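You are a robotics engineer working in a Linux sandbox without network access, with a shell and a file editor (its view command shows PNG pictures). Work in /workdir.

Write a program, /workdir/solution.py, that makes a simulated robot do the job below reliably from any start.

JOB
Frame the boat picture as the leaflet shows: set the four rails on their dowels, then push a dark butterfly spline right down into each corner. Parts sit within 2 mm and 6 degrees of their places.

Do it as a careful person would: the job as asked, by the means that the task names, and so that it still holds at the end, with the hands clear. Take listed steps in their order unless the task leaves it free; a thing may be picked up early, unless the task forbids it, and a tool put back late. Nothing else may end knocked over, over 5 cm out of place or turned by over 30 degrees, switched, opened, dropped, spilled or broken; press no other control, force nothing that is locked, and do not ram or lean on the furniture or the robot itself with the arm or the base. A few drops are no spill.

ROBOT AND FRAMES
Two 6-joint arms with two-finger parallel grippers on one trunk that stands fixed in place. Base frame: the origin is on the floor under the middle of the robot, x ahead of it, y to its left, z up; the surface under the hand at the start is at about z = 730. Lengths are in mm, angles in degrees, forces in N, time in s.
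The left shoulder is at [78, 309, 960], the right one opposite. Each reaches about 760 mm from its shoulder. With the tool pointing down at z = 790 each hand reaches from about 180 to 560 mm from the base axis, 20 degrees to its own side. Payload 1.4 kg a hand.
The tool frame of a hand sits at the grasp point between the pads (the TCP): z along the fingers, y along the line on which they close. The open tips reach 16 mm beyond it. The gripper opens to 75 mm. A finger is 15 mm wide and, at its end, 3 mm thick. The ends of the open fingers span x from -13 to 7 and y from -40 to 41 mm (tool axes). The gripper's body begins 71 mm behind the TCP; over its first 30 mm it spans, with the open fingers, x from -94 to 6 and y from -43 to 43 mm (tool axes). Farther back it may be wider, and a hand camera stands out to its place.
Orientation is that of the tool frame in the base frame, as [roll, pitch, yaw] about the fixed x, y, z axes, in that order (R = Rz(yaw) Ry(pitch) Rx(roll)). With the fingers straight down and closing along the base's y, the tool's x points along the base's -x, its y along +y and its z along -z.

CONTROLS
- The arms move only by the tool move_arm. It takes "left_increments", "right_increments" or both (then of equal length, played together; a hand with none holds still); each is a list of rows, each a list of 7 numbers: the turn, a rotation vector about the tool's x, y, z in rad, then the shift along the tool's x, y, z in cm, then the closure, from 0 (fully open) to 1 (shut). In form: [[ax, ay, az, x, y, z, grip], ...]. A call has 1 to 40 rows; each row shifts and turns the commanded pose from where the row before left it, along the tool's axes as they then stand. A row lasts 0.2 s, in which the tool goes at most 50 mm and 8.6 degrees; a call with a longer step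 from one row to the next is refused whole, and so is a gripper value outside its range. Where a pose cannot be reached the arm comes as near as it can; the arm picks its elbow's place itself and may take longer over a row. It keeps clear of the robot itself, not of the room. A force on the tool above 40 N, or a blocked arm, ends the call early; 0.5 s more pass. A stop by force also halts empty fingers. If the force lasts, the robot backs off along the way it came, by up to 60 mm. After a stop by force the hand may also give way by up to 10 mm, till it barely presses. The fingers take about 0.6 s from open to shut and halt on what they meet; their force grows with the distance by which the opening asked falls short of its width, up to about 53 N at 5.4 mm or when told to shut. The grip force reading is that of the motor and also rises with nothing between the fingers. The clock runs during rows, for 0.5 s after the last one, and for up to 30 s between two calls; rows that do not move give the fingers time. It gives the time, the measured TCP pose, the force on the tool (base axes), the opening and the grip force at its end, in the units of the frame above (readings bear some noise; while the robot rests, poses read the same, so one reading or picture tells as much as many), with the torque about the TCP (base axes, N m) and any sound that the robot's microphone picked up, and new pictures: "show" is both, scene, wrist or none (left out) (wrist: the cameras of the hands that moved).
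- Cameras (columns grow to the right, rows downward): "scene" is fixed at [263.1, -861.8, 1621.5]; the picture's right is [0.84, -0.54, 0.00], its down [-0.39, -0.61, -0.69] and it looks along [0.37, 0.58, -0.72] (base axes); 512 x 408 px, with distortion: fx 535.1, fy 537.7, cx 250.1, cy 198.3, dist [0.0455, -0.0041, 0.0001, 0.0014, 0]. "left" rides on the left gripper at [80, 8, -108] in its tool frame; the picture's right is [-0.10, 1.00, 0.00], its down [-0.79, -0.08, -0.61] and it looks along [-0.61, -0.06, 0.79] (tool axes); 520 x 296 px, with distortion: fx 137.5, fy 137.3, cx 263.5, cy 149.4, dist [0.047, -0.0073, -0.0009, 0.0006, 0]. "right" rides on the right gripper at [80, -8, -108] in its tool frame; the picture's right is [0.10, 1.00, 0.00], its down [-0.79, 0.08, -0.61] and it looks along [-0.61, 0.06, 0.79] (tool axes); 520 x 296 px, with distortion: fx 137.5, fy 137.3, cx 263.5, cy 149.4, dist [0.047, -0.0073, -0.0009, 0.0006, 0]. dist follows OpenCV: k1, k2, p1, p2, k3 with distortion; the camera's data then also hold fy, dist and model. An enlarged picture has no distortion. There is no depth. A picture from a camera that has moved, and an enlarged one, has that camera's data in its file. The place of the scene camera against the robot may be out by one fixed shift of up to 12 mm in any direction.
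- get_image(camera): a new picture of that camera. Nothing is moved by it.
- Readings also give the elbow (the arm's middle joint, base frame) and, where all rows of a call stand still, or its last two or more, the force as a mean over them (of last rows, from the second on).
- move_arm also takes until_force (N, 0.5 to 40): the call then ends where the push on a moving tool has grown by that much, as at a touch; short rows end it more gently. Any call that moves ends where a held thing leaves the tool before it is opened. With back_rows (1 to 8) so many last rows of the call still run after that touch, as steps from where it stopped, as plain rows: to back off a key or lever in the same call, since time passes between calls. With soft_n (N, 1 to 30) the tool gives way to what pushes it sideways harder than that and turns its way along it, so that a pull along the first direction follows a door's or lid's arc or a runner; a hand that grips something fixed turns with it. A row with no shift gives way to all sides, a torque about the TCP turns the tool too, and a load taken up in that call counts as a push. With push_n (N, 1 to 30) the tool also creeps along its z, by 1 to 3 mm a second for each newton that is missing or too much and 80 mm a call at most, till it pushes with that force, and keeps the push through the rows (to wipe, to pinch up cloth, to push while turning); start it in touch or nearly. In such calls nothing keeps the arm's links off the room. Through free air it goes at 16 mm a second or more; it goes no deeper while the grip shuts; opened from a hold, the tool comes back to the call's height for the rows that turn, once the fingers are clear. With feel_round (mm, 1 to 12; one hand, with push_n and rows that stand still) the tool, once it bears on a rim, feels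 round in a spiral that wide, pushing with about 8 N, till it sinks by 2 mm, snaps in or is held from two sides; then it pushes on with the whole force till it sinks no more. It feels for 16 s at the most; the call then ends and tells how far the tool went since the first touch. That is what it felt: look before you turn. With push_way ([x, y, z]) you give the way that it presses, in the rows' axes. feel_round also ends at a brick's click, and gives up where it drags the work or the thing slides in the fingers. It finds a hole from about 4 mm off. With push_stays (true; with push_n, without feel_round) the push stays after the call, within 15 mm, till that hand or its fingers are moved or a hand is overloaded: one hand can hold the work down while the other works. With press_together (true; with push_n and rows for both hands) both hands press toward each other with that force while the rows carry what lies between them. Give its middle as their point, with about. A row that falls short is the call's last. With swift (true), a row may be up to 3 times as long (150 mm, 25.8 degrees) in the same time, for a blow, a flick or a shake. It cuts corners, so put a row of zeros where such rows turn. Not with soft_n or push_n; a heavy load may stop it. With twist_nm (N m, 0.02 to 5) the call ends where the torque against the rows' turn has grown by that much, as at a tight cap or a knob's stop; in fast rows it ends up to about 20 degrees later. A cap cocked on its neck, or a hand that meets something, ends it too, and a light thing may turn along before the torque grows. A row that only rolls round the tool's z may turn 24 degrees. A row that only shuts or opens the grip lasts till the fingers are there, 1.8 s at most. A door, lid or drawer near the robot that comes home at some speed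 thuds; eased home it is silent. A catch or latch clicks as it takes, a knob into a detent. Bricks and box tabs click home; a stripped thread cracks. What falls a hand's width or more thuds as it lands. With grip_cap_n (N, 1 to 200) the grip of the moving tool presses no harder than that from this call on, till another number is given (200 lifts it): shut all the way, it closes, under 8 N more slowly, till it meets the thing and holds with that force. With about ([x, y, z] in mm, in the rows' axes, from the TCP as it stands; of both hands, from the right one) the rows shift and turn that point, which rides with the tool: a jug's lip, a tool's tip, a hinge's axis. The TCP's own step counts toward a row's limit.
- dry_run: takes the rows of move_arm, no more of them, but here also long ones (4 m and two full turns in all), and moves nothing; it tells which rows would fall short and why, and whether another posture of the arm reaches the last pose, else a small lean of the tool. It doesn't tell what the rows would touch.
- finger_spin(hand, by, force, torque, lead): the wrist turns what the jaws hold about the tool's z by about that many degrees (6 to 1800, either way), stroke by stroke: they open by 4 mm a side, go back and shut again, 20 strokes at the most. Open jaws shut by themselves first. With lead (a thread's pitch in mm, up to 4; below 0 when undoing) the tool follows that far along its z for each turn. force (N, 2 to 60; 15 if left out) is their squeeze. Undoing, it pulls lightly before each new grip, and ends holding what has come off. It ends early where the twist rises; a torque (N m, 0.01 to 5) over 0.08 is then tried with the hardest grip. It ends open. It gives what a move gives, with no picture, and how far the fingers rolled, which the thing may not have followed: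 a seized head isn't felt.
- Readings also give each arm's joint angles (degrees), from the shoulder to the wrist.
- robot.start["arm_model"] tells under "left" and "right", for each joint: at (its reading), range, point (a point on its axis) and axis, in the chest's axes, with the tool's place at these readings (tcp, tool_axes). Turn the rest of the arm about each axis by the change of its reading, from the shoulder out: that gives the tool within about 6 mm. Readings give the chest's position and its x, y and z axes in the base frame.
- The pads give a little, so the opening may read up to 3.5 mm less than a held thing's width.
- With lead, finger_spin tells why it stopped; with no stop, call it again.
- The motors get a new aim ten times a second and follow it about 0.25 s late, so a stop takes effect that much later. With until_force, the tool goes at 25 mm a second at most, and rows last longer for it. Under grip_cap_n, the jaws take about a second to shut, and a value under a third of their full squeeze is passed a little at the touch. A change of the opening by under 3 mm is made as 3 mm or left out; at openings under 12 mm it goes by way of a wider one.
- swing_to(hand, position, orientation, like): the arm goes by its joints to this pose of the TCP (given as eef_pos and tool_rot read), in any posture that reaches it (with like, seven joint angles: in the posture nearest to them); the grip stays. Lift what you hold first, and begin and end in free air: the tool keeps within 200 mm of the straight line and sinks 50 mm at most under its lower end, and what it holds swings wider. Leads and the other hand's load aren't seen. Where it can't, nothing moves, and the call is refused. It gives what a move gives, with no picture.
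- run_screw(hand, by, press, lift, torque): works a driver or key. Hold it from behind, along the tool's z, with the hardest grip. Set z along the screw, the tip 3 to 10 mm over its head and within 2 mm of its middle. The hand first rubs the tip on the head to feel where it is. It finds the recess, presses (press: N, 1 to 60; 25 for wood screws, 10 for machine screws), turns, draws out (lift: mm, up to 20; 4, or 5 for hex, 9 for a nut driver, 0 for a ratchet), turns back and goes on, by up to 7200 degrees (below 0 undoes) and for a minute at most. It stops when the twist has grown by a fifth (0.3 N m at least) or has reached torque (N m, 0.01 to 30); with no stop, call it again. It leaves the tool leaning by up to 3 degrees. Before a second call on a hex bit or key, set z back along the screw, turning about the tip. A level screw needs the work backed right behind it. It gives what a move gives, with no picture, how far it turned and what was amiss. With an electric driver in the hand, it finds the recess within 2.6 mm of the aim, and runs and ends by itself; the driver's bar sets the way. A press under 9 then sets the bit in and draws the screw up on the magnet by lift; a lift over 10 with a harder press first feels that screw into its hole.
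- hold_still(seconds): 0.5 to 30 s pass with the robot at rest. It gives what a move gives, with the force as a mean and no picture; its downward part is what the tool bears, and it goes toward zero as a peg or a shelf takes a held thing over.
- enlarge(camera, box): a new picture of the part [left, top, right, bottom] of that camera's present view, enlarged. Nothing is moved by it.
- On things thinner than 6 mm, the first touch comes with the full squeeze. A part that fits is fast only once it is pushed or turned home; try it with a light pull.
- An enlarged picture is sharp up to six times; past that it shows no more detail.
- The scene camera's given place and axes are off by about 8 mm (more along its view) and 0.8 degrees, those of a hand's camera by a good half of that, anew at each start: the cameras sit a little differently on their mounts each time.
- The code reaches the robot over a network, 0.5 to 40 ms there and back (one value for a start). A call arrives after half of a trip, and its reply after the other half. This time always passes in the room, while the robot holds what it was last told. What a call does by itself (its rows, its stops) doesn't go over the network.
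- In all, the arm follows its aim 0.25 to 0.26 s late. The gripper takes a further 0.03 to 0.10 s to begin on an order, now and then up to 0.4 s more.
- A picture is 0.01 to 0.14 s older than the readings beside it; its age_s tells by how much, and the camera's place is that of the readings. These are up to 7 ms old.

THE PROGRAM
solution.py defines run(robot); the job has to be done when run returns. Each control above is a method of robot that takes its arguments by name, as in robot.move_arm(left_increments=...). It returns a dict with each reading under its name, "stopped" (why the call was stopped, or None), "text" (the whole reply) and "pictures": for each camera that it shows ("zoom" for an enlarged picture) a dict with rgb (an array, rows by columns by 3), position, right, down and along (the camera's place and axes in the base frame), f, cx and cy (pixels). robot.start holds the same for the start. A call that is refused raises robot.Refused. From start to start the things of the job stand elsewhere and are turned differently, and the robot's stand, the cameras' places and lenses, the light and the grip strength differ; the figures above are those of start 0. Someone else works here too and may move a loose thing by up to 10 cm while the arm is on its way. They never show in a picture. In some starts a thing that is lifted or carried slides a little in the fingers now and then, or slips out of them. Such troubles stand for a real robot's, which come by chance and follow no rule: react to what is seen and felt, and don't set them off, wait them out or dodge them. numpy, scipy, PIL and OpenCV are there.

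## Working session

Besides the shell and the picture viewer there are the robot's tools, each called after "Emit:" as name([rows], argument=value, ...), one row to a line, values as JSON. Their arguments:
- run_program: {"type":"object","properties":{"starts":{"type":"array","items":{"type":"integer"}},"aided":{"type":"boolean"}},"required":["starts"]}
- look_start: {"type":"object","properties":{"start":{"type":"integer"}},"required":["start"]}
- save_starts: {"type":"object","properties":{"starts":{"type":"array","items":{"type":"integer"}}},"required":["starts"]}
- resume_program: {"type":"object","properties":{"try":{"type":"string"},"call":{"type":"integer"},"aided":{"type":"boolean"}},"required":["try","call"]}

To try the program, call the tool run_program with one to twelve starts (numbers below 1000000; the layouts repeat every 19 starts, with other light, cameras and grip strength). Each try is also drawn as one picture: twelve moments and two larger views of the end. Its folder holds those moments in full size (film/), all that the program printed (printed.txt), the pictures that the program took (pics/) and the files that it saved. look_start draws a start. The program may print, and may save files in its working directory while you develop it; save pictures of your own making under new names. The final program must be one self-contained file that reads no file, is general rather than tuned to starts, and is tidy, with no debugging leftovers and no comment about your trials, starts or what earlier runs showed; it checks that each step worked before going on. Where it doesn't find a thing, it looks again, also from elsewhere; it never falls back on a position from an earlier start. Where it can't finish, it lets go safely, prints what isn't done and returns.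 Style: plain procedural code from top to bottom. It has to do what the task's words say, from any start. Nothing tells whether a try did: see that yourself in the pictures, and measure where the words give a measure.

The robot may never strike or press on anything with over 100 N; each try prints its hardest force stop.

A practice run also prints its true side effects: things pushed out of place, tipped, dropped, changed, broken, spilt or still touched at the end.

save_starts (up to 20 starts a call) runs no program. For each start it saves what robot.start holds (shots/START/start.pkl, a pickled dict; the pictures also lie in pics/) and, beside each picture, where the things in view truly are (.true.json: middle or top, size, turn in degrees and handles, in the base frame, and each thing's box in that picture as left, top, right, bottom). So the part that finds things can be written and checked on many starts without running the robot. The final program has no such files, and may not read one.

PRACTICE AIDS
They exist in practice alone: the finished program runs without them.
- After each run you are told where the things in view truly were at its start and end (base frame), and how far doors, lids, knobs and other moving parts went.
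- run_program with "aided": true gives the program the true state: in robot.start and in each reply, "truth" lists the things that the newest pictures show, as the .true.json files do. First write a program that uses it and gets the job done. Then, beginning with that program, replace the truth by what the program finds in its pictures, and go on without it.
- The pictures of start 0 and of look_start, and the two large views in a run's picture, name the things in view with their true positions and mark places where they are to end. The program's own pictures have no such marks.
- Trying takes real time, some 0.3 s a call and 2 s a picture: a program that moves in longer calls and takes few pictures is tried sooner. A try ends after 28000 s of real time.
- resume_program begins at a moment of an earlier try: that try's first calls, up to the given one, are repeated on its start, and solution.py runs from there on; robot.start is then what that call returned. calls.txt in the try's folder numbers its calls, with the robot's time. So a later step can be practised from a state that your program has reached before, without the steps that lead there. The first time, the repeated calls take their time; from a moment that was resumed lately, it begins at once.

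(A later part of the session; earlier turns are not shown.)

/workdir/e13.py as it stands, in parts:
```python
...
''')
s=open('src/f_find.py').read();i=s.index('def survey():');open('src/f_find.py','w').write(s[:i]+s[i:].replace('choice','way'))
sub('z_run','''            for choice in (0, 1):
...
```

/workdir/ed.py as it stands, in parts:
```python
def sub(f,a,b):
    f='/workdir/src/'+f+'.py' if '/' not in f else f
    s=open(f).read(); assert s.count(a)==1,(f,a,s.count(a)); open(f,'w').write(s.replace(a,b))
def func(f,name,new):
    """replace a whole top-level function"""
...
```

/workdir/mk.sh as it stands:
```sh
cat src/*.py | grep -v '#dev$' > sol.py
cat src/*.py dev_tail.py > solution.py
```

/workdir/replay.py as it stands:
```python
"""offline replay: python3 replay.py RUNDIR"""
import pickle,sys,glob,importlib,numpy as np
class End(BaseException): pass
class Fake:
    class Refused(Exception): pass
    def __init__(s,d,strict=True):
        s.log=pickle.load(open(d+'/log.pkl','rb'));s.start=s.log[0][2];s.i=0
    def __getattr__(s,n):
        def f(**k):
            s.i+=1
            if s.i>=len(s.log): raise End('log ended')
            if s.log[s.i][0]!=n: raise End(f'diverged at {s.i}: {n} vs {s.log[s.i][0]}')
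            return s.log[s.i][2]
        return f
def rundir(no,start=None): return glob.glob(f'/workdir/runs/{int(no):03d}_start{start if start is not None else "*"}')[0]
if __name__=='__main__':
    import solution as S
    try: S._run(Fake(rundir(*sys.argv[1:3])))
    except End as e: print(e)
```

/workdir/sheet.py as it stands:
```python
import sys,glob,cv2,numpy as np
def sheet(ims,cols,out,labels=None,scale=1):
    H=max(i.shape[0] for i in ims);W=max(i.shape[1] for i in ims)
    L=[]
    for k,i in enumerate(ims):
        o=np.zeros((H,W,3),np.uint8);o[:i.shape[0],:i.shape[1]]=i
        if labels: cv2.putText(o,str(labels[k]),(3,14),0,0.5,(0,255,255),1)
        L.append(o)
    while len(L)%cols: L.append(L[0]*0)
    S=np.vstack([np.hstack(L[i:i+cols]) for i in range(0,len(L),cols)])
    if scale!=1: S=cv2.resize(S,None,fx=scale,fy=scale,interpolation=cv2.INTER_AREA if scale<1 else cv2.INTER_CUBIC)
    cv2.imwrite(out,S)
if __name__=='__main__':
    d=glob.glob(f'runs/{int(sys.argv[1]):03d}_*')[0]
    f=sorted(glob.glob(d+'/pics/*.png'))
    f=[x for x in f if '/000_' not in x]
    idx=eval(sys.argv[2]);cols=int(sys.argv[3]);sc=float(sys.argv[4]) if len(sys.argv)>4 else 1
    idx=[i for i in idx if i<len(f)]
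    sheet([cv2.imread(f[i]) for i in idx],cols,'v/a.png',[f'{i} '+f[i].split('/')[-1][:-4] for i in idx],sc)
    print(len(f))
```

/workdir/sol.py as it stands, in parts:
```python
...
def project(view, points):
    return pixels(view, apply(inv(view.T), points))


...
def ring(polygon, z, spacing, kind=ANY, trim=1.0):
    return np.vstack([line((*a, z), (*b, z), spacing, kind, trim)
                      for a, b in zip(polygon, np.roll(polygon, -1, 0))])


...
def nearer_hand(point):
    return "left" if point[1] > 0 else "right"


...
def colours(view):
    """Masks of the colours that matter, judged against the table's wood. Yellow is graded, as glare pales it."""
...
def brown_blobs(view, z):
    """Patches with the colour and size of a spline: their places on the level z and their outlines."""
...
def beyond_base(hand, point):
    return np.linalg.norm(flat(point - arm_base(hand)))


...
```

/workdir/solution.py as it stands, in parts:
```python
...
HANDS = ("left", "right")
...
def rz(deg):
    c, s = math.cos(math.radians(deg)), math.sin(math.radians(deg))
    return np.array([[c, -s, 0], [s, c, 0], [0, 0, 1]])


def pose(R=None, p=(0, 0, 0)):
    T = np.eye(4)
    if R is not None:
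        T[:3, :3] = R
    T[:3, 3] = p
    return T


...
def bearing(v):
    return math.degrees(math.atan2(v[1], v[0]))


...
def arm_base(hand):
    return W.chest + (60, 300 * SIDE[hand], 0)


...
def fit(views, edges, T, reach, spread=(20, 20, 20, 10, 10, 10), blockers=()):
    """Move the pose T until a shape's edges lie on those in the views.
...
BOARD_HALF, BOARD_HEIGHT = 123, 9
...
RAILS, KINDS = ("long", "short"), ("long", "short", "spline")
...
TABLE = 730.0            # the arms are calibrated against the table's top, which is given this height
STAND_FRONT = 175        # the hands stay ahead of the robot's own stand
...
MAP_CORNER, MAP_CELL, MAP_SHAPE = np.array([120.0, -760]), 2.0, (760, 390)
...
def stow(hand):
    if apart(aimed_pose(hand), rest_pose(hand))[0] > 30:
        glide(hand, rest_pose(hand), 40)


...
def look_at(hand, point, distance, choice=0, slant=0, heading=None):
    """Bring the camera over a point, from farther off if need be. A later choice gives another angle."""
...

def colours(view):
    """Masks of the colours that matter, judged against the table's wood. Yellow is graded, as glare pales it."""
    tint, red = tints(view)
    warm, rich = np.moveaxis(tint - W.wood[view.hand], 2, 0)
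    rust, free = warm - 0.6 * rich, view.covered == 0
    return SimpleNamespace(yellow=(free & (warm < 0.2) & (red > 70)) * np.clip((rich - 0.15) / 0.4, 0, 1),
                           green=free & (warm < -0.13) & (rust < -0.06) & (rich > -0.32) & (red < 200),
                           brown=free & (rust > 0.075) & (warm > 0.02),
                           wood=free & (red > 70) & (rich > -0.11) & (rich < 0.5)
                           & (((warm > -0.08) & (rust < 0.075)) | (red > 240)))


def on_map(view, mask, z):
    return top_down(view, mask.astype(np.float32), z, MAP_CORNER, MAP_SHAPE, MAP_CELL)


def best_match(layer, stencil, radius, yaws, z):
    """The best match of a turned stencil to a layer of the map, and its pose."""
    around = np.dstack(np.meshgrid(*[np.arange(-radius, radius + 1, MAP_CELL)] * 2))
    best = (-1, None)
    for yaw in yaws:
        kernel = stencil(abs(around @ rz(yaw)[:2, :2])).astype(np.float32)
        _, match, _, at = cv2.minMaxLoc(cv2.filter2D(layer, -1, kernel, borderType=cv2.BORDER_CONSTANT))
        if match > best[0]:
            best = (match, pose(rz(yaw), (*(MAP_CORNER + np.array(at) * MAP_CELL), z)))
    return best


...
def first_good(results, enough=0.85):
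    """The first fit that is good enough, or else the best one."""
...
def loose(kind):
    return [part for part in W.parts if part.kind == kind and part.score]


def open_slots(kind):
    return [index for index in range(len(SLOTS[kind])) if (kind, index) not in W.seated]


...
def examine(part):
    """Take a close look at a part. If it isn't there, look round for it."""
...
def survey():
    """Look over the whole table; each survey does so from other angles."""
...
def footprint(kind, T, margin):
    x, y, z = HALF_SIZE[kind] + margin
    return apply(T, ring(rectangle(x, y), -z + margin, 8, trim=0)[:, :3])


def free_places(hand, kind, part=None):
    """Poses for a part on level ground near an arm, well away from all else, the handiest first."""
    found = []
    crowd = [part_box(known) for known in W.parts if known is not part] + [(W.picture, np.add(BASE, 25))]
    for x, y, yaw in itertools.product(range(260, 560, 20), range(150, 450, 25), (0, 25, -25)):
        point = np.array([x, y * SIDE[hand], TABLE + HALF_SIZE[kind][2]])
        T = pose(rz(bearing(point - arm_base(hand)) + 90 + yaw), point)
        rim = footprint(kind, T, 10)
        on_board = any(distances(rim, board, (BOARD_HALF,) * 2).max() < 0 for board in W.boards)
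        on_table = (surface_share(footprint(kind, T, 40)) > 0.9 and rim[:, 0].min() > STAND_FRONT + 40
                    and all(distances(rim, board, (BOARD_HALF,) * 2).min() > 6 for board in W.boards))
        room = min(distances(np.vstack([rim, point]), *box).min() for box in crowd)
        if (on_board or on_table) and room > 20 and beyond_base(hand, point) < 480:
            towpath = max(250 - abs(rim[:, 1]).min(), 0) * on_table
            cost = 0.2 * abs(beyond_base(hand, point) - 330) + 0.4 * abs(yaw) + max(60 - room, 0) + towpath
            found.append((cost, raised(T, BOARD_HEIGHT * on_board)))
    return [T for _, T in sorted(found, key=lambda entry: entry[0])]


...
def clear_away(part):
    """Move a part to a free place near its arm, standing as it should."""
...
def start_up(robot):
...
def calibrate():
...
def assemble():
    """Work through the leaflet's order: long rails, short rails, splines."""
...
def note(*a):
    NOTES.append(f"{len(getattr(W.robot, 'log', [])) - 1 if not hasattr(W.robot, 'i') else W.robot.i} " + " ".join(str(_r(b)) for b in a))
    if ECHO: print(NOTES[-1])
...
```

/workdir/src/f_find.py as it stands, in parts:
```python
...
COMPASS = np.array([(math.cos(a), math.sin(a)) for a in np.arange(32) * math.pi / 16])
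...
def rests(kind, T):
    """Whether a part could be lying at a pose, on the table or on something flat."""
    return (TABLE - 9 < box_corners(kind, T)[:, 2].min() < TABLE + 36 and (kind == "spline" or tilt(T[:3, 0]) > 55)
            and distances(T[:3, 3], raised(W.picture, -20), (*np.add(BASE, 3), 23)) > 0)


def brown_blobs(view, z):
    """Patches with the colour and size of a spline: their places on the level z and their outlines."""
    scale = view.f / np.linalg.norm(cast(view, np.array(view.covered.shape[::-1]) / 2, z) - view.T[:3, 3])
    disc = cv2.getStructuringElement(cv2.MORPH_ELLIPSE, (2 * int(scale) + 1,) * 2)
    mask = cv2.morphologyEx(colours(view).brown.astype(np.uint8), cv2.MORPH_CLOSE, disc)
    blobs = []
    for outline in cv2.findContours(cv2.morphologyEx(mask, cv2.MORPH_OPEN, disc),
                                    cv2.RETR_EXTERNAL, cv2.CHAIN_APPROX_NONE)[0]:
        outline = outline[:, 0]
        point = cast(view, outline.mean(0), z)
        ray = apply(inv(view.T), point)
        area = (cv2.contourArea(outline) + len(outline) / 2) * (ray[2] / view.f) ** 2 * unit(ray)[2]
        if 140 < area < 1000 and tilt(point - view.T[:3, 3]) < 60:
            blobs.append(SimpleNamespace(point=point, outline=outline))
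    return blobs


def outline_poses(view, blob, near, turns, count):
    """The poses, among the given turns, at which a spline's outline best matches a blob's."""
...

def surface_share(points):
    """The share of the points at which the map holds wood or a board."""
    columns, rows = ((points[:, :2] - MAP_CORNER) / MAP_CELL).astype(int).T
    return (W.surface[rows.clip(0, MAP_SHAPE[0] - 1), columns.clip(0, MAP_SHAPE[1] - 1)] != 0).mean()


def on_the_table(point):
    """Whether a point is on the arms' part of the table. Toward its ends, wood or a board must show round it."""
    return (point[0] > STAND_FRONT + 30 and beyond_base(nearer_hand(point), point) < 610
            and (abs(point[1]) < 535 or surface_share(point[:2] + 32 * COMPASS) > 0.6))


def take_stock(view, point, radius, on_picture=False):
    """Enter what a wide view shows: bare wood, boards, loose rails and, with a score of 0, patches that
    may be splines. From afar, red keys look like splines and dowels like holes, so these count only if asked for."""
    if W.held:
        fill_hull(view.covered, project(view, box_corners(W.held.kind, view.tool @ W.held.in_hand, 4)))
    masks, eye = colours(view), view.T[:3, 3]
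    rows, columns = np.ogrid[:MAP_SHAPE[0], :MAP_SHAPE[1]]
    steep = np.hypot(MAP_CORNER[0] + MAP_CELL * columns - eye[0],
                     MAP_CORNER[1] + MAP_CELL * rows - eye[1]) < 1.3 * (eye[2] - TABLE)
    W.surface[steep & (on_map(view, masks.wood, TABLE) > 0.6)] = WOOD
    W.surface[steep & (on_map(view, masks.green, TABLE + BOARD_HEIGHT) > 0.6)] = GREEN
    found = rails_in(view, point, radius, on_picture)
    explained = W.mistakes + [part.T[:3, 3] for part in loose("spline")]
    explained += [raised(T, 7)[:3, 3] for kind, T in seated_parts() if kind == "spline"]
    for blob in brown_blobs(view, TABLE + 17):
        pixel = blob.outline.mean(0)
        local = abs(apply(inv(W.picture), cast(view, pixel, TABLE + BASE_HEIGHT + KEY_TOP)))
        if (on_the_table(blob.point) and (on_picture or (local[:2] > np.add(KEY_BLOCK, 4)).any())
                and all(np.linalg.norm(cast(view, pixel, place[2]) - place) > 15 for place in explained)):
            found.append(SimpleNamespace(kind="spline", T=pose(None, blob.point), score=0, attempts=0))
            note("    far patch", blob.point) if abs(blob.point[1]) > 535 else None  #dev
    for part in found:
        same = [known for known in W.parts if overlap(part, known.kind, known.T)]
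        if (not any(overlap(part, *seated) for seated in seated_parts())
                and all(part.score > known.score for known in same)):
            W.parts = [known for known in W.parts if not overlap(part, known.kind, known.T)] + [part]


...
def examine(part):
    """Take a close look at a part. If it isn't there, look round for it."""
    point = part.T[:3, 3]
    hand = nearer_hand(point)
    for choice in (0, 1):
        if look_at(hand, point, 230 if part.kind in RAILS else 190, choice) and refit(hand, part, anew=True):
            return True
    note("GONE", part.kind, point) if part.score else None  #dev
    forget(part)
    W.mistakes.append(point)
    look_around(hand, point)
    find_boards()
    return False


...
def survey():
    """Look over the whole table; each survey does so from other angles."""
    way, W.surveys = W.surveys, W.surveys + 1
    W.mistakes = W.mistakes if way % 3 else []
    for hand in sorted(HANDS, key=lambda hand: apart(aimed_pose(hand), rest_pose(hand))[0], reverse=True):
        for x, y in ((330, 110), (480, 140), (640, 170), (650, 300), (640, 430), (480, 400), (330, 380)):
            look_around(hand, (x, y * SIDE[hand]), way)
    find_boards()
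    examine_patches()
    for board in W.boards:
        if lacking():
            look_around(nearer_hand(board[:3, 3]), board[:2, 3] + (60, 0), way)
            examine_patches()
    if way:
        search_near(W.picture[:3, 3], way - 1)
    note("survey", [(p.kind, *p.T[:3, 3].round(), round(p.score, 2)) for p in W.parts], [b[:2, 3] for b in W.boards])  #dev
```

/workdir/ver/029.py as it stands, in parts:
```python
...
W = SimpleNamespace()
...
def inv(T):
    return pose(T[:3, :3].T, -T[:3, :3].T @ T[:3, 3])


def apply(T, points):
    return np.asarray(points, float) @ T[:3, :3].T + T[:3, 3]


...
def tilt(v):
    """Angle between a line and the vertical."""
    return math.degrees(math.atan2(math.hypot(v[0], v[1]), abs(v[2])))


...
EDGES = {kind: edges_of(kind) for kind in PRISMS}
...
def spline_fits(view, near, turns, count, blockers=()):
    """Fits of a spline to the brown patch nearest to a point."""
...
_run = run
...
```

View /workdir/v/a.png

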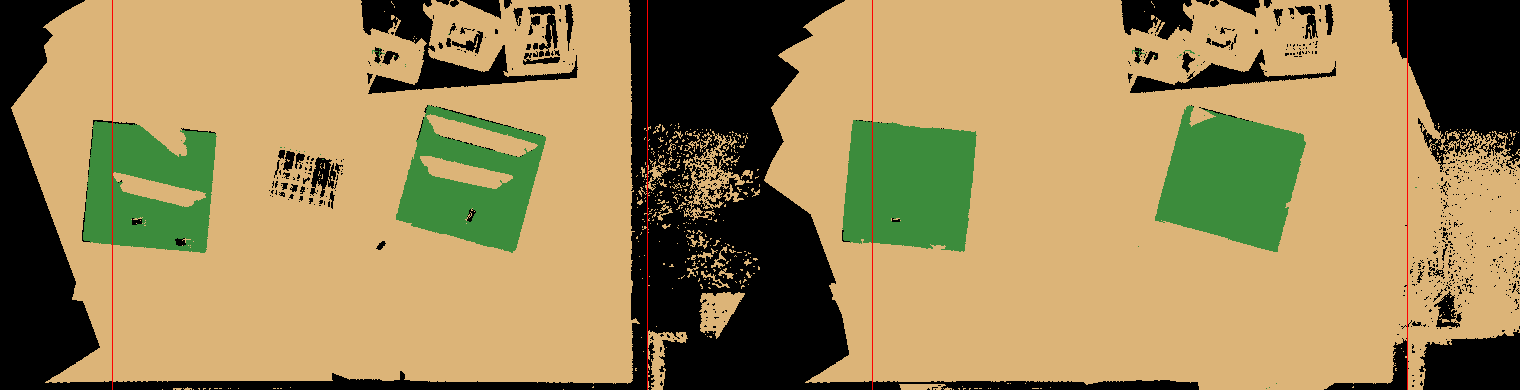

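```bash
cd /workdir; cat > w4.py <<'E'
"""ring share of patches in wide views during the first survey"""
import sys,pickle,importlib.util,re,numpy as np,cv2
from replay import Fake, End, rundir
no,start,upto=map(int,sys.argv[1:4])
sp=importlib.util.spec_from_file_location('old',f'/workdir/ver/{no:03d}.py');S=importlib.util.module_from_spec(sp);sp.loader.exec_module(S)
L=open(rundir(no,start)+'/notes.txt').read().split('\n'); sv=[l for l in L if ' survey ' in l]
real=[np.array([float(x),float(y)]) for l in L for x,y in re.findall(r"pick \w+ spline \[([-\d.]+), ([-\d.]+)",l)]
r=Fake(rundir(no,start));r.log=r.log[:(upto or int(sv[0].split()[0]))+1];t0=S.take_stock; out=[]
def ts(view,*a,**k):
    m=S.colours(view)
    for b in S.brown_blobs(view,747):
        p=b.point
        if p[0]<205 or S.beyond_base(S.nearer_hand(p),p)>610 or abs(p[1])<150: continue
        px=np.round(S.project(view,np.c_[p[:2]+32*S.COMPASS,np.full(32,735)])).astype(int); h,w=view.covered.shape
        px=px[(px>=0).all(1)&(px<(w,h)).all(1)]; c,rr=px.T; fr=view.covered[rr,c]==0
        out.append((no,start,min(np.linalg.norm(q-p[:2]) for q in real)<22,*p[:2].round(),(m.wood|m.green)[rr,c].sum()/max(fr.sum(),1),fr.sum()))
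    return t0(view,*a,**k)
S.take_stock=ts
try: S._run(r)
except End: pass
open('/tmp/ring.txt','a').write(''.join(' '.join(str(round(float(v),2)) for v in o)+'\n' for o in out))
E
rm -f /tmp/ring.txt
(for a in "29 250 1150" "29 155 0" "29 269 0" "29 212 0" "29 193 0" "24 100 0" "24 101 0" "24 102 0" "24 103 0"; do timeout 200 python w4.py $a; done) & (for a in "24 104 0" "24 105 0" "24 106 0" "24 107 0" "24 108 0" "24 109 0" "24 110 0" "24 111 0" "23 27 0" "23 59 0" "23 54 0" "23 76 0" "23 77 0"; do timeout 200 python w4.py $a; done); wait
python - <<'E'
import numpy as np
a=np.loadtxt('/tmp/ring.txt'); b=np.arange(0,1.11,0.1)
for name,m in (('real',a[:,2]>0),('false |y|>450',(a[:,2]==0)&(abs(a[:,4])>450)),('false rest',(a[:,2]==0)&(abs(a[:,4])<=450))):
    print(name,m.sum(),np.histogram(a[m,5],b)[0])
np.set_printoptions(suppress=True)
print(a[(a[:,2]>0)&(a[:,5]<0.8)][:20]); print(a[(a[:,2]==0)&(abs(a[:,4])>450)&(a[:,5]>0.6)][:25])
E
```

```text
real 380 [  0   0   0   0   0   0   0   1   8  85 286]
false |y|>450 187 [50 36 22 20 17 15 13  8  3  2  1]
false rest 25 [ 0  2  0  0  0  0  0  0  3  5 15]
[[ 23.    54.     1.   480.   236.     0.79  19.  ]]
[[  24.    106.      0.    525.   -581.      0.74   23.  ]
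 [  24.    106.      0.    371.   -632.      0.72   32.  ]
 [  24.    106.      0.    281.    739.      0.68   22.  ]
 [  24.    108.      0.    516.   -601.      0.93   14.  ]
 [  24.    110.      0.    223.   -695.      0.86   22.  ]
 [  29.    250.      0.    398.   -507.      0.65   20.  ]
 [  29.    250.      0.    238.   -653.      0.62   13.  ]
 [  29.    250.      0.    360.   -496.      0.62    8.  ]
 [  29.    250.      0.    328.   -516.      0.72   32.  ]
 [  29.    155.      0.    398.   -508.      0.65   20.  ]
 [  29.    269.      0.    398.   -510.      0.65   20.  ]
 [  29.    269.      0.    356.   -582.      0.75   32.  ]
 [  29.    269.      0.    325.   -523.      0.75   32.  ]
 [  23.     59.      0.    540.   -565.      0.65   20.  ]
 [  23.     59.      0.    335.   -550.      0.85   20.  ]
 [  23.     59.      0.    391.   -553.      0.8    20.  ]
 [  23.     59.      0.    482.   -559.      0.73   22.  ]
 [  29.    212.      0.    399.   -508.      0.68   19.  ]
 [  29.    193.      0.    398.   -508.      0.68   19.  ]
 [  29.    193.      0.    456.   -501.      0.72   32.  ]
 [  29.    193.      0.    431.   -511.      0.61   23.  ]
 [  23.     76.      0.    229.   -695.      1.     22.  ]
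 [  24.    101.      0.    538.   -608.      0.92   12.  ]
 [  24.    102.      0.    575.   -552.      0.62   24.  ]
 [  24.    102.      0.    405.   -593.      0.68   22.  ]]
```

```bash
cd /workdir; cat > w5.py <<'E'
import sys,pickle,importlib.util,numpy as np,cv2
from replay import Fake, End, rundir
from sheet import sheet
sp=importlib.util.spec_from_file_location('old','/workdir/ver/029.py');S=importlib.util.module_from_spec(sp);sp.loader.exec_module(S)
r=Fake(rundir(29,250));r.log=r.log[:93];p0=S.part_fits; keep=[]
def pf(views,part,anew,others):
    keep.append((r.i,views,part.T.copy(),others,dict(S.W.wood))); return p0(views,part,anew,others)
S.part_fits=pf
try: S._run(r)
except End: pass
pickle.dump(keep,open('/tmp/glare.pkl','wb')); ims=[]
for i,views,T,others,_ in keep:
    v=views[0]; im=v.rgb[...,::-1].copy()
    for b in S.brown_blobs(v,T[2,3]): im[b.outline[:,1],b.outline[:,0]]=(0,255,255)
    res=S.spline_fits(v,T[:3,3],S.UPRIGHT,2,others)+S.spline_fits(v,T[:3,3],S.ANY_WAY_UP,8,others)
    print(i,[(round(x.score,2),round(x.T[2,3]),round(S.tilt(x.T[:3,2]))) for x in res])
    best=max(res,key=lambda x:x.score); im=cv2.resize(im,None,fx=2,fy=2)
    e=S.EDGES['spline'](v,S.apply(S.inv(best.T),v.T[:3,3]),False)
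    for q in S.project(v,S.apply(best.T,e[:,:3])): cv2.circle(im,tuple(int(x) for x in 2*q+0.5),1,(255,0,0),-1)
    c=(2*S.project(v,best.T[None,:3,3])[0]).astype(int); ims.append(im[max(c[1]-170,0):c[1]+170,c[0]-180:c[0]+180])
sheet(ims,4,'v/a.png')
E
timeout 300 python w5.py
```

```text
83 [(0.56, 742, 1), (0.42, 740, 1), (0.68, 752, 7), (0.49, 741, 86), (0.51, 740, 80), (0.46, 730, 22), (0.43, 735, 18), (0.46, 740, 88), (0.36, 739, 78), (0.38, 737, 24)]
85 [(0.43, 741, 1), (0.34, 736, 1), (0.37, 745, 73), (0.35, 749, 73), (0.48, 753, 26), (0.48, 748, 16), (0.27, 749, 78), (0.35, 747, 89), (0.33, 747, 39), (0.27, 742, 61)]
89 [(0.49, 734, 3), (0.31, 728, 1), (0.45, 727, 84), (0.36, 742, 12), (0.32, 733, 85), (0.48, 732, 89), (0.59, 738, 3), (0.32, 733, 18), (0.26, 722, 74), (0.29, 724, 18)]
91 [(0.94, 752, 1), (0.24, 739, 1), (0.75, 747, 2), (0.51, 747, 73), (0.46, 742, 26), (0.38, 739, 86), (0.27, 744, 74), (0.34, 741, 88), (0.46, 733, 14), (0.28, 735, 60)]
```

View /workdir/v/a.png

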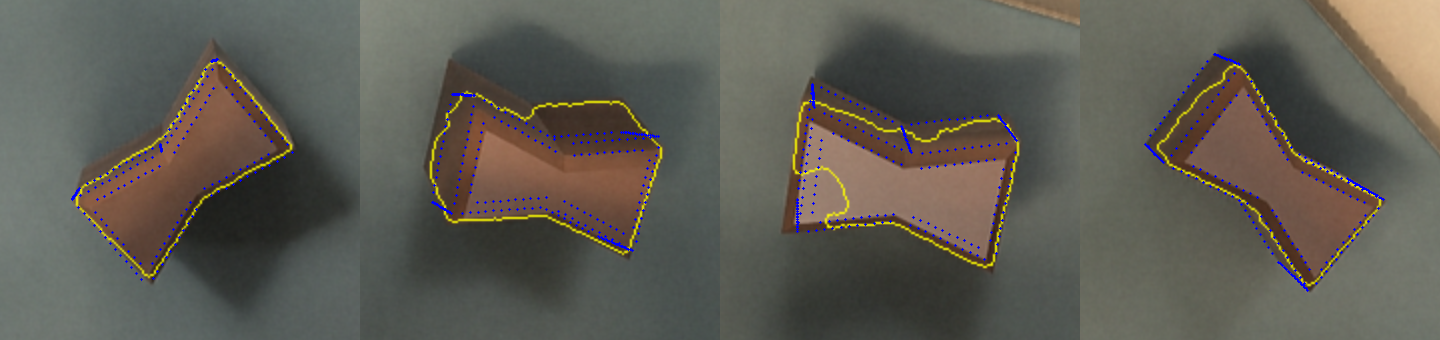

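```bash
cd /workdir; python - <<'E'
from ed import *
import re
s=open('src/f_find.py').read()
a=s.index('def surface_share'); b=s.index('def take_stock')
s=s[:a]+'''def on_the_table(point, ground):
    """Whether a point is on the arms' part of the table. Toward its ends, ground must show all round it."""
    return (point[0] > STAND_FRONT + 30 and beyond_base(nearer_hand(point), point) < 610
            and (abs(point[1]) < 490 or share_on(ground, point[:2] + 32 * COMPASS) > 0.76))


'''+s[b:]
open('src/f_find.py','w').write(s)
sub('e_look','''def best_match(''','''def share_on(layer, points):
    """The share of the points at which a layer of the map is set."""
    columns, rows = ((points[:, :2] - MAP_CORNER) / MAP_CELL).astype(int).T
    return (abs(layer[rows.clip(0, MAP_SHAPE[0] - 1), columns.clip(0, MAP_SHAPE[1] - 1)]) > 0.5).mean()


def best_match(''')
sub('g_plan','surface_share(footprint(kind, T, 40))','share_on(W.surface, footprint(kind, T, 40))')
sub('f_find','''    for blob in brown_blobs(view, TABLE + 17):
''','''    ground = on_map(view, masks.wood | masks.green, TABLE + BOARD_HEIGHT / 2)
    for blob in brown_blobs(view, TABLE + 17):
''')
sub('f_find','on_the_table(blob.point) and','on_the_table(blob.point, ground) and')
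sub('e_look','''def colours(view):
    """Masks of the colours that matter, judged against the table's wood. Yellow is graded, as glare pales it."""''',
'''def colours(view, leeway=0):
    """Masks of the colours that matter, judged against the table's wood. Yellow is graded, as glare pales it.
    With leeway, brown also takes in a spline's sides where they mirror a green board."""''')
sub('e_look','(rust > 0.075) & (warm > 0.02)','(rust > 0.075 - leeway) & (warm > 0.02 - 1.5 * leeway)')
sub('f_find','def brown_blobs(view, z):','def brown_blobs(view, z, leeway=0):')
sub('f_find','colours(view).brown','colours(view, leeway).brown')
func('f_find','spline_fits','''def spline_fits(view, near, turns, count, blockers):
    """Fits of a spline to the brown patch nearest to a point, first to its core, then to its wider outline."""
    for leeway in (0, 0.08):
        blob = min(brown_blobs(view, near[2], leeway), key=lambda blob: np.linalg.norm(blob.point - near), default=None)
        if blob is not None and np.linalg.norm(blob.point - near) < 22:
            for T in outline_poses(view, blob, near, turns, count):
                yield fit([view], EDGES["spline"], T, 0.9, (5, 5, 5, 4, 4, 4), blockers)
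''')
sub('f_find','''    for choice in (0, 1):
        if look_at(hand, point, 230''','''    for choice in (0, W.surveys):
        if look_at(hand, point, 230''')
sub('f_find','''    way, W.surveys = W.surveys, W.surveys + 1
    W.mistakes = W.mistakes if way % 3 else []
''','''    way, W.surveys, W.mistakes = W.surveys, W.surveys + 1, []
''')
E
sh mk.sh; grep -n "spline_fits" src/*.py; cat > w6.py <<'E'
"""collect the close looks at splines of a try"""
import sys,pickle,importlib.util,numpy as np
from replay import Fake, End, rundir
no,start=map(int,sys.argv[1:3])
sp=importlib.util.spec_from_file_location('old',f'/workdir/ver/{no:03d}.py');S=importlib.util.module_from_spec(sp);sp.loader.exec_module(S)
import solution as N
r=Fake(rundir(no,start));p0=S.part_fits; out=[]
def pf(views,part,anew,others):
    if part.kind=='spline':
        N.W.__dict__.update(S.W.__dict__)
        a,b=[M.first_good((x for x in f(views,part,anew,others) if M.rests('spline',x.T)),0.9) for M,f in ((S,p0),(N,N.part_fits))]
        sa,sb=[x.score if x and x.hits>=70 else 0 for x in (a,b)]
        out.append((no,start,r.i,sa,sb,np.linalg.norm((a.T-b.T)[:3,3]) if a and b else -1,*(b.T[:3,3] if b else (0,0,0)),S.tilt(b.T[:3,2]) if b else 0))
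    return p0(views,part,anew,others)
S.part_fits=pf
try: S._run(r)
except End: pass
open('/tmp/sp.txt','a').write(''.join(' '.join(str(round(float(v),2)) for v in o)+'\n' for o in out))
E
rm -f /tmp/sp.txt
(for a in "29 250" "29 155" "29 269" "24 101"; do timeout 280 python w6.py $a; done) & (for a in "24 104" "24 108" "24 106" "24 110" "23 59" "23 54"; do timeout 200 python w6.py $a; done); wait
python - <<'E'
import numpy as np
np.set_printoptions(suppress=True,linewidth=150)
a=np.loadtxt('/tmp/sp.txt'); print(len(a),(a[:,3]>=0.72).sum(),(a[:,4]>=0.72).sum()); print(a[abs(a[:,3]-a[:,4])>0.01])
E
```

```text
src/f_find.py:122:def spline_fits(view, near, turns, count, blockers):
src/f_find.py:242:        yield from spline_fits(views[0], part.T[:3, 3], *turns, others)
The picture is framed.
The picture is framed.
The picture is framed.
The picture is framed.
The picture is framed.
The picture is framed.
The picture is framed.
The picture is framed.
The picture is framed.
The picture is framed.
266 133 136
[[  29.    250.     83.      0.68    0.83    1.03  456.34  485.06  752.04    1.4 ]
 [  29.    250.     85.      0.48    0.87    6.18  455.9   488.75  753.28    0.75]
 [  29.    250.     89.      0.59    0.93   14.14  414.78  398.83  752.24    0.4 ]
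 [  29.    250.   1300.      0.86    0.94    1.87  455.4   486.72  752.6     0.56]
 [  24.    101.    590.      0.89    0.9     0.05  466.8   387.04  751.27    0.84]]
```

```bash
cd /workdir; cat > stage2.py <<'E'

# ---- practice only: first park the left splines far to the side
def _run(robot):
    global free_places
    start_up(robot); calibrate(); survey()
    usual = free_places
    board = max(W.boards, key=lambda b: b[1, 3])
    spots = [(board[0, 3] - 20, board[1, 3] + 103, TABLE + 21), (340, 600, TABLE + 12)]
    for part, spot in zip(sorted(loose("spline"), key=lambda p: -p.T[1, 3]), spots):
        free_places = lambda hand, kind, part=None: [pose(rz(bearing(np.array(spot) - arm_base(hand)) + 90), spot)]
        note("park", spot, examine(part) and clear_away(part))
    free_places = usual
    for hand in HANDS: stow(hand)
    W.parts, W.surveys, W.surface = [], 0, 0 * W.surface
    note("STAGED")
    assemble()
    for hand in HANDS: stow(hand)
    print([len(open_slots(k)) for k in KINDS])
E
cat stage2.py >> solution.py; cp solution.py ver/030.py
```

```text
(no output)
```

Emit:
run_program(starts=[136,250], aided=true)

```text
start 136: the program ran to its end; ended at 1467 s after 1353 calls; force stops 0; side effects: none; picture: runs/030_start136/film.png
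truly, at the start (base frame, mm): boat picture middle [535.0, 149.0, 744.0], turned -101.0 degrees; long rail middle [659.0, 471.0, 744.0], turned -131.0 degrees; short rail middle [512.0, 447.0, 746.0], turned 77.0 degrees; butterfly spline middle [454.0, 484.0, 751.0], turned -85.0 degrees; butterfly spline middle [414.0, 396.0, 751.0], turned -91.0 degrees; long rail middle [618.0, -203.0, 746.0], turned 75.0 degrees; short rail middle [548.0, -174.0, 746.0], turned 78.0 degrees; butterfly spline middle [409.0, -4.0, 742.0], turned -44.0 degrees; butterfly spline middle [468.0, -183.0, 751.0], turned -20.0 degrees; right rail board middle [541.0, -182.0, 734.0], turned -105.0 degrees; left rail board middle [522.0, 457.0, 734.0], turned -95.0 degrees
truly, at the end (base frame, mm): boat picture middle [390.0, 59.0, 744.0], turned -134.0 degrees; long rail middle [334.0, 113.0, 751.0], turned -134.0 degrees; short rail middle [456.0, 129.0, 751.0], turned 136.0 degrees; butterfly spline middle [401.0, 178.0, 756.0], turned -179.0 degrees; butterfly spline middle [508.0, 75.0, 756.0], turned -88.0 degrees; long rail middle [446.0, 6.0, 751.0], turned 47.0 degrees; short rail middle [324.0, -10.0, 751.0], turned -44.0 degrees; butterfly spline middle [272.0, 44.0, 756.0], turned -89.0 degrees; butterfly spline middle [379.0, -59.0, 756.0], turned 1.0 degrees; left rail board middle [522.0, 457.0, 734.0], turned -95.0 degrees; right rail board middle [541.0, -183.0, 734.0], turned -105.0 degrees
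[0, 0, 0]
calls 1354 cpu 92 t 1466.8

start 250: the program ran to its end; ended at 1175 s after 930 calls; force stops 0; side effects: none; picture: runs/030_start250/film.png
truly, at the start (base frame, mm): boat picture middle [535.0, 149.0, 744.0], turned -101.0 degrees; long rail middle [659.0, 471.0, 744.0], turned -131.0 degrees; short rail middle [512.0, 447.0, 746.0], turned 77.0 degrees; butterfly spline middle [454.0, 484.0, 751.0], turned -85.0 degrees; butterfly spline middle [414.0, 396.0, 751.0], turned -91.0 degrees; long rail middle [618.0, -203.0, 746.0], turned 75.0 degrees; short rail middle [548.0, -174.0, 746.0], turned 78.0 degrees; butterfly spline middle [409.0, -4.0, 742.0], turned -44.0 degrees; butterfly spline middle [468.0, -183.0, 751.0], turned -20.0 degrees; right rail board middle [541.0, -182.0, 734.0], turned -105.0 degrees; left rail board middle [522.0, 457.0, 734.0], turned -95.0 degrees
truly, at the end (base frame, mm): boat picture middle [388.0, 66.0, 744.0], turned -134.0 degrees; long rail middle [333.0, 120.0, 751.0], turned -134.0 degrees; short rail middle [455.0, 135.0, 751.0], turned 135.0 degrees; butterfly spline middle [505.0, 80.0, 756.0], turned 91.0 degrees; butterfly spline middle [399.0, 185.0, 756.0], turned -180.0 degrees; long rail middle [443.0, 12.0, 751.0], turned 46.0 degrees; short rail middle [321.0, -3.0, 751.0], turned -44.0 degrees; butterfly spline middle [376.0, -53.0, 756.0], turned 0.0 degrees; butterfly spline middle [270.0, 51.0, 756.0], turned -90.0 degrees; left rail board middle [522.0, 457.0, 734.0], turned -95.0 degrees; right rail board middle [541.0, -182.0, 734.0], turned -105.0 degrees
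[0, 0, 0]
calls 931 cpu 67 t 1175.3
```

```bash
cd /workdir; sh mk.sh; for s in 136 250; do echo "== $s"; grep -E "park|STAGED|GONE|far patch|LOST| survey |pick left spline" runs/030_start$s/notes.txt | sed 's/\.0\b//g' | cut -c1-62; done
```

```text
== 136
90 survey [['spline', 468, -183, 752, 0.94], ['spline', 409, -
93 pick left spline [455, 484.4, 752.4] 3 38 [0, -4.1, -16.6, 
120 park [506, 561, 751] True
122 pick left spline [414.5, 399.5, 753.3] 0 38 [0, -2.5, -16,
146 park [340, 600, 742] True
147 STAGED
159     far patch [510.2, 565.2, 747]
190 survey [['spline', 410, -6, 742, 0.99], ['spline', 468, -1
233 survey [['spline', 410, -6, 742, 0.99], ['spline', 468, -1
1088 pick left spline [506.9, 561.8, 753.1] 3 38 [0, -4.1, -16
1263     far patch [337.2, 596.7, 747]
1265 survey [['spline', 339, 599, 745, 0.99]] [[526, 460], [54
1267 pick left spline [340.2, 599, 744.9] 3 38 [0, -4.1, -16.6
== 250
90 survey [['spline', 469, -182, 752, 1], ['spline', 410, -6, 
93 pick left spline [455.4, 485.5, 752.2] 3 38 [0, -4.1, -16.6
116 park [506, 561, 751] True
118 pick left spline [415.1, 399.5, 752.6] 0 38 [-0, -2.5, -16
142 park [340, 600, 742] True
143 STAGED
172     far patch [508.3, 564.3, 747]
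185 survey [['spline', 468, -184, 752, 0.95], ['spline', 410, 
216     far patch [340.5, 597.5, 747]
218 survey [['spline', 468, -184, 752, 0.95], ['spline', 410, 
223 GONE spline [409.6, -6.2, 741]
682 pick left spline [336.8, 601.1, 744.6] 0 38 [0, -2.5, -16,
730 pick left spline [507, 559.5, 753.3] 9 38 [-0.8, 4.1, -17.
```

```bash
cd /workdir; grep -E "^[0-9]+ (pick|put in|set down|inspect|tow|rake|HALT|STOP|LOST|GONE)" runs/030_start136/notes.txt | awk '$1>233 && $1<1090' | sed 's/\.0\b//g' | cut -c1-58 | tr '\n' '|'; echo; grep -E "line up" runs/030_start136/notes.txt | awk '$1>233 && $1<1090' | wc -l
```

```text
236 pick right spline [409.6, -5.9, 742] 0 38 [-0, -2.5, -|251 set down [380, -375, 742] 0.03|259 tow left 6 35.09 189.57 [-192.5, -13, 0] [-96, 33, 4.2|283 tow left 0 13.85 85.75 [-59.7, -58.3, 0] [-96, -33, 4.|305 tow left 0 12.08 81.76 [-38.7, 27.5, 0] [96, 33, 4.2] |346 pick left long [663.2, 473.6, 746.1] 17 44 [-52.2, -0,|364 set down [360, 425, 737.2] 0.78|376 pick left long [359.8, 426.3, 737.1] 0 44 [-2.4, -0, -|388 put in long 0|418 inspect long 0 0.99 274 [0.25, 0.17, 0.28] [-0.2, 0, 0|422 pick right long [621.3, -204.2, 746.5] 12 44 [1.1, -0,|442 set down [280, -375, 737.1] 0.3|452 pick right long [280.6, -375.3, 738.6] 2 44 [3.8, -0, |465 put in long 1|527 put in long 1|551 inspect long 1 0.94 260 [0.13, -0.3, -0.04] [-0.1, -0,|555 pick left short [513.5, 449.4, 747.1] 0 44 [2.4, -0, -|575 set down [340, 400, 737.1] 0.49|585 pick left short [337.7, 402.8, 737.4] 0 44 [-2.4, -0, |598 put in short 1|621 put in short 1|640 put in short 1|666 put in short 1|732 set down [340, 400, 737] 0.05|743 pick left short [338.5, 402.8, 737.7] 0 44 [-2.6, -0, |755 put in short 1|796 put in short 1|835 put in short 1|873 put in short 1|923 put in short 1|945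 put in short 1|1006 put in short 1|1042 inspect short 1 0.98 235 [0.27, 0.06, 0.2] [-0.2, 0.1|1046 pick right short [550.1, -175.3, 746] 0 44 [-2.4, -0,|1060 put in short 0|1085 inspect short 0 0.98 249 [0.05, -0.12, -0.02] [0, -0,|1088 pick left spline [506.9, 561.8, 753.1] 3 38 [0, -4.1,|
141
```

```bash
cd /workdir; grep -E "^[0-9]+ +(line up|lower|put in|in hand)" runs/030_start136/notes.txt | awk '$1>597 && $1<830' | sed 's/\.0\b//g; s/  */ /g' | cut -c1-100 | grep -v "in hand" | head -70
```

```text
598 put in short 1
605 line up 4.03 30.99 [-3.8, 0.8, 31.3, -0.4, 0.5, 0.4]
608 line up 2.51 25.63 [-1.8, 1.8, 25.7, -0.2, -0, 0]
611 line up 1.67 21.68 [-1.6, 0.1, 21.8, -0.2, 0.3, -0.2]
614 line up 0.89 21.34 [-0.3, 0.7, 21.4, -0.1, -0, -0.2]
617 line up 0.47 19.87 [-0.4, 0.1, 19.9, -0.2, 0.1, -0.3]
618 lower [-0.5, -0, 13, -0.2, 0.2, -0.3] [2.3, -2.3, -4.6] [-0.1, 1.1, 6.6]
619 lower [-1.7, 0, 8.1, -0.1, 0.5, -0.3] [3.1, -3.1, -4.7] [0.2, 1.2, 10.2]
620 lower [-2.1, -0.2, 6.7, -0.1, 0.7, -0.3] [3.5, -3, -11.8] [0.1, -0.1, 18.9]
620 lower [-2.1, -0.2, 6.7, -0.1, 0.7, -0.3] [3.5, -3, -11.8] [0.1, -0.1, 18.9]
620 lower [-2.1, -0.2, 6.7, -0.1, 0.7, -0.3] [3.5, -3, -11.8] [0.1, -0.1, 18.9]
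621 put in short 1
628 line up 3.16 30.55 [2, 2.1, 32, -0.5, -2.5, 0.1]
631 line up 0.85 24.02 [0.4, 0.7, 24.4, -0.3, -0.7, -0]
634 line up 1.7 22.67 [-0, 1.5, 22.9, 0, -0.4, 0.3]
637 line up 0.56 20.3 [-0.4, 0.3, 20.4, -0, 0.2, 0]
638 lower [-2.6, -0.7, 14.3, -0.2, 0.9, -0] [0.7, -2.4, -4.4] [-6.6, 3.7, 7]
639 lower [-2.8, 0.1, 12.7, -0.1, 1, 0.1] [0.3, -3, -9.1] [-1.7, 0.4, 12.6]
640 put in short 1
647 line up 4.42 30.91 [-4.4, 0.5, 30.9, 0.1, 0, 0.2]
650 line up 2.27 29 [-1.8, 1.3, 29.2, 0.1, -0.3, 0.2]
653 line up 3.8 22.62 [3, 2.2, 22.9, 0.2, -0.5, 0.1]
656 line up 4 16.98 [-3.9, -0.4, 17.3, -0.1, 0.6, 0]
659 line up 2.22 17.68 [-2.2, -0.1, 17.9, -0, 0.3, 0]
662 line up 0.37 18.63 [-0.1, -0.3, 18.6, 0, 0, -0.1]
663 lower [0.2, 0.2, 13.1, 0, 0, -0.1] [0.8, -4.2, -5.4] [-7.5, 4, 7.1]
664 lower [-1.2, 0.8, 8.8, 0, 0.1, 0] [1.4, -5.5, -6.2] [0.1, 0.7, 7.1]
665 lower [-1.8, 0.4, 6.5, 0.1, 0.2, -0.1] [2.1, -5.5, -13.2] [5.9, -2.3, 18.4]
665 lower [-1.8, 0.4, 6.5, 0.1, 0.2, -0.1] [2.1, -5.5, -13.2] [5.9, -2.3, 18.4]
665 lower [-1.8, 0.4, 6.5, 0.1, 0.2, -0.1] [2.1, -5.5, -13.2] [5.9, -2.3, 18.4]
666 put in short 1
673 line up 1.93 29.8 [1.2, 1.1, 31.3, -0.6, -2.7, -0.1]
676 line up 1.37 22.81 [-1.3, 0.7, 23.3, -0.3, -0.9, 0.1]
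679 line up 4.11 20.3 [-4.1, -0.1, 20.4, -0, 0.2, -0.2]
682 line up 3.14 18.81 [-3, -0.6, 18.9, -0, 0.2, -0.2]
685 line up 4.13 18.31 [-3.9, -1.1, 18.5, -0, 0.3, -0]
688 line up 4.18 18.15 [-4, -1.2, 18.4, 0, 0.4, -0]
691 line up 4.59 15.45 [-4.3, -1.3, 15.6, -0, 0.3, -0.1]
695 line up 7.56 23.79 [-7.1, -2.3, 24, 0, 0.3, -0]
698 line up 5.89 24.94 [-5.6, -1.8, 25, 0, 0.1, -0]
701 line up 5.07 24.31 [-4.7, -1.8, 24.3, 0, 0, 0]
704 line up 4.67 20.8 [-4.3, -1.8, 20.9, 0, 0.1, 0]
707 line up 4.24 18.87 [-3.9, -1.7, 18.9, 0, 0, 0]
710 line up 3.62 17.55 [-3.3, -1.5, 17.6, 0.1, 0, 0]
713 line up 3.6 16.03 [-3.3, -1.5, 16, 0.1, 0, 0]
716 line up 2.73 15.59 [-2.4, -1.3, 15.6, 0, -0.1, -0]
720 line up 4.3 21.79 [-3.9, -1.7, 21.8, 0, -0.1, 0.1]
723 line up 4.31 21.85 [-4, -1.7, 21.9, 0, -0.1, 0.1]
726 line up 7.47 19.28 [-6.9, -2.6, 19.5, -0.2, 0.4, 0]
755 put in short 1
762 line up 3.74 32.7 [-3.4, 1.4, 32.8, -0.2, 0.1, -0.2]
765 line up 2.77 25.52 [-2.3, 1.6, 25.5, -0.2, 0, 0]
768 line up 2.88 21.26 [-2.8, -0.2, 21.5, -0.2, 0.3, 0]
771 line up 1.98 19.42 [-0.9, -1.7, 19.5, -0.2, 0.2, 0]
774 line up 1.74 18.89 [-0.7, -1.6, 19, -0.1, 0.2, 0]
777 line up 1.25 17.28 [0.2, -1.2, 17.4, -0.1, 0.1, 0.1]
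780 line up 1.05 13.11 [0.1, -1, 13.5, 0.2, -0.8, 0]
784 line up 3.59 25.35 [3.4, 0.5, 25.9, 0.3, -0.9, -0]
787 line up 1.81 23.67 [1.8, 0.1, 23.8, 0.1, -0.2, 0]
790 line up 0.75 21.55 [-0.7, -0, 21.6, -0, 0.2, 0.1]
793 line up 0.6 20.48 [0.2, 0.5, 20.6, -0, 0.2, 0.1]
794 lower [-2.4, -0.1, 14.2, -0.2, 0.7, 0.1] [1.9, -2.4, -3.4] [-1.4, -0.1, 5.7]
795 lower [-2.8, -0.5, 12.4, -0.2, 0.9, 0.1] [2.5, -2.4, -7.8] [3.8, -3.2, 14.9]
796 put in short 1
803 line up 2.4 33.78 [-2.2, 0.9, 33.9, -0.2, -0.3, 0.2]
806 line up 1.82 26.87 [-0.8, 1.5, 27.1, -0.1, -0.4, 0.2]
809 line up 1.55 23.02 [-0.7, 1.3, 23.2, -0, -0.4, 0.2]
812 line up 2.85 19.27 [2.5, 1.3, 19.4, -0.1, -0.3, 0.1]
815 line up 3.05 15.78 [-2.8, -0.9, 16, -0.3, 0.4, -0]
819 line up 4.13 24.11 [-3.9, -1.1, 24.4, -0.3, 0.5, -0]
```

```bash
cd /workdir; sh mk.sh; cp sol.py solution.py; cp solution.py ver/031.py; rm -rf ver/src031; cp -r src ver/src031; python lint.py | grep -v "undefined .* top"; diff ver/027.py solution.py | grep '^>'
```

```text
unused top: ['run'] dups: set()
unused in picture_edges {'view'}
unused in finger_edges {'eye', 'coarse'}
attrs never read {None}
lines 1984 longest 120 over 120: 0
[]
> def colours(view, leeway=0):
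>     """Masks of the colours that matter, judged against the table's wood. Yellow is graded, as glare pales it.
>     With leeway, brown also takes in a spline's sides where they mirror a green board."""
>                            brown=free & (rust > 0.075 - leeway) & (warm > 0.02 - 1.5 * leeway),
> def share_on(layer, points):
>     """The share of the points at which a layer of the map is set."""
>     columns, rows = ((points[:, :2] - MAP_CORNER) / MAP_CELL).astype(int).T
>     return (abs(layer[rows.clip(0, MAP_SHAPE[0] - 1), columns.clip(0, MAP_SHAPE[1] - 1)]) > 0.5).mean()
> 
> 
> def brown_blobs(view, z, leeway=0):
>     mask = cv2.morphologyEx(colours(view, leeway).brown.astype(np.uint8), cv2.MORPH_CLOSE, disc)
> def spline_fits(view, near, turns, count, blockers):
>     """Fits of a spline to the brown patch nearest to a point, first to its core, then to its wider outline."""
>     for leeway in (0, 0.08):
>         blob = min(brown_blobs(view, near[2], leeway), key=lambda blob: np.linalg.norm(blob.point - near), default=None)
>         if blob is not None and np.linalg.norm(blob.point - near) < 22:
>             for T in outline_poses(view, blob, near, turns, count):
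>                 yield fit([view], EDGES["spline"], T, 0.9, (5, 5, 5, 4, 4, 4), blockers)
> def on_the_table(point, ground):
>     """Whether a point is on the arms' part of the table. Toward its ends, ground must show all round it."""
>     return (point[0] > STAND_FRONT + 30 and beyond_base(nearer_hand(point), point) < 610
>             and (abs(point[1]) < 490 or share_on(ground, point[:2] + 32 * COMPASS) > 0.76))
> 
> 
>     ground = on_map(view, masks.wood | masks.green, TABLE + BOARD_HEIGHT / 2)
>         if (on_the_table(blob.point, ground) and (on_picture or (local[:2] > np.add(KEY_BLOCK, 4)).any())
>     for choice in (0, W.surveys):
>     way, W.surveys, W.mistakes = W.surveys, W.surveys + 1, []
>         on_table = (share_on(W.surface, footprint(kind, T, 40)) > 0.9 and rim[:, 0].min() > STAND_FRONT + 40
```

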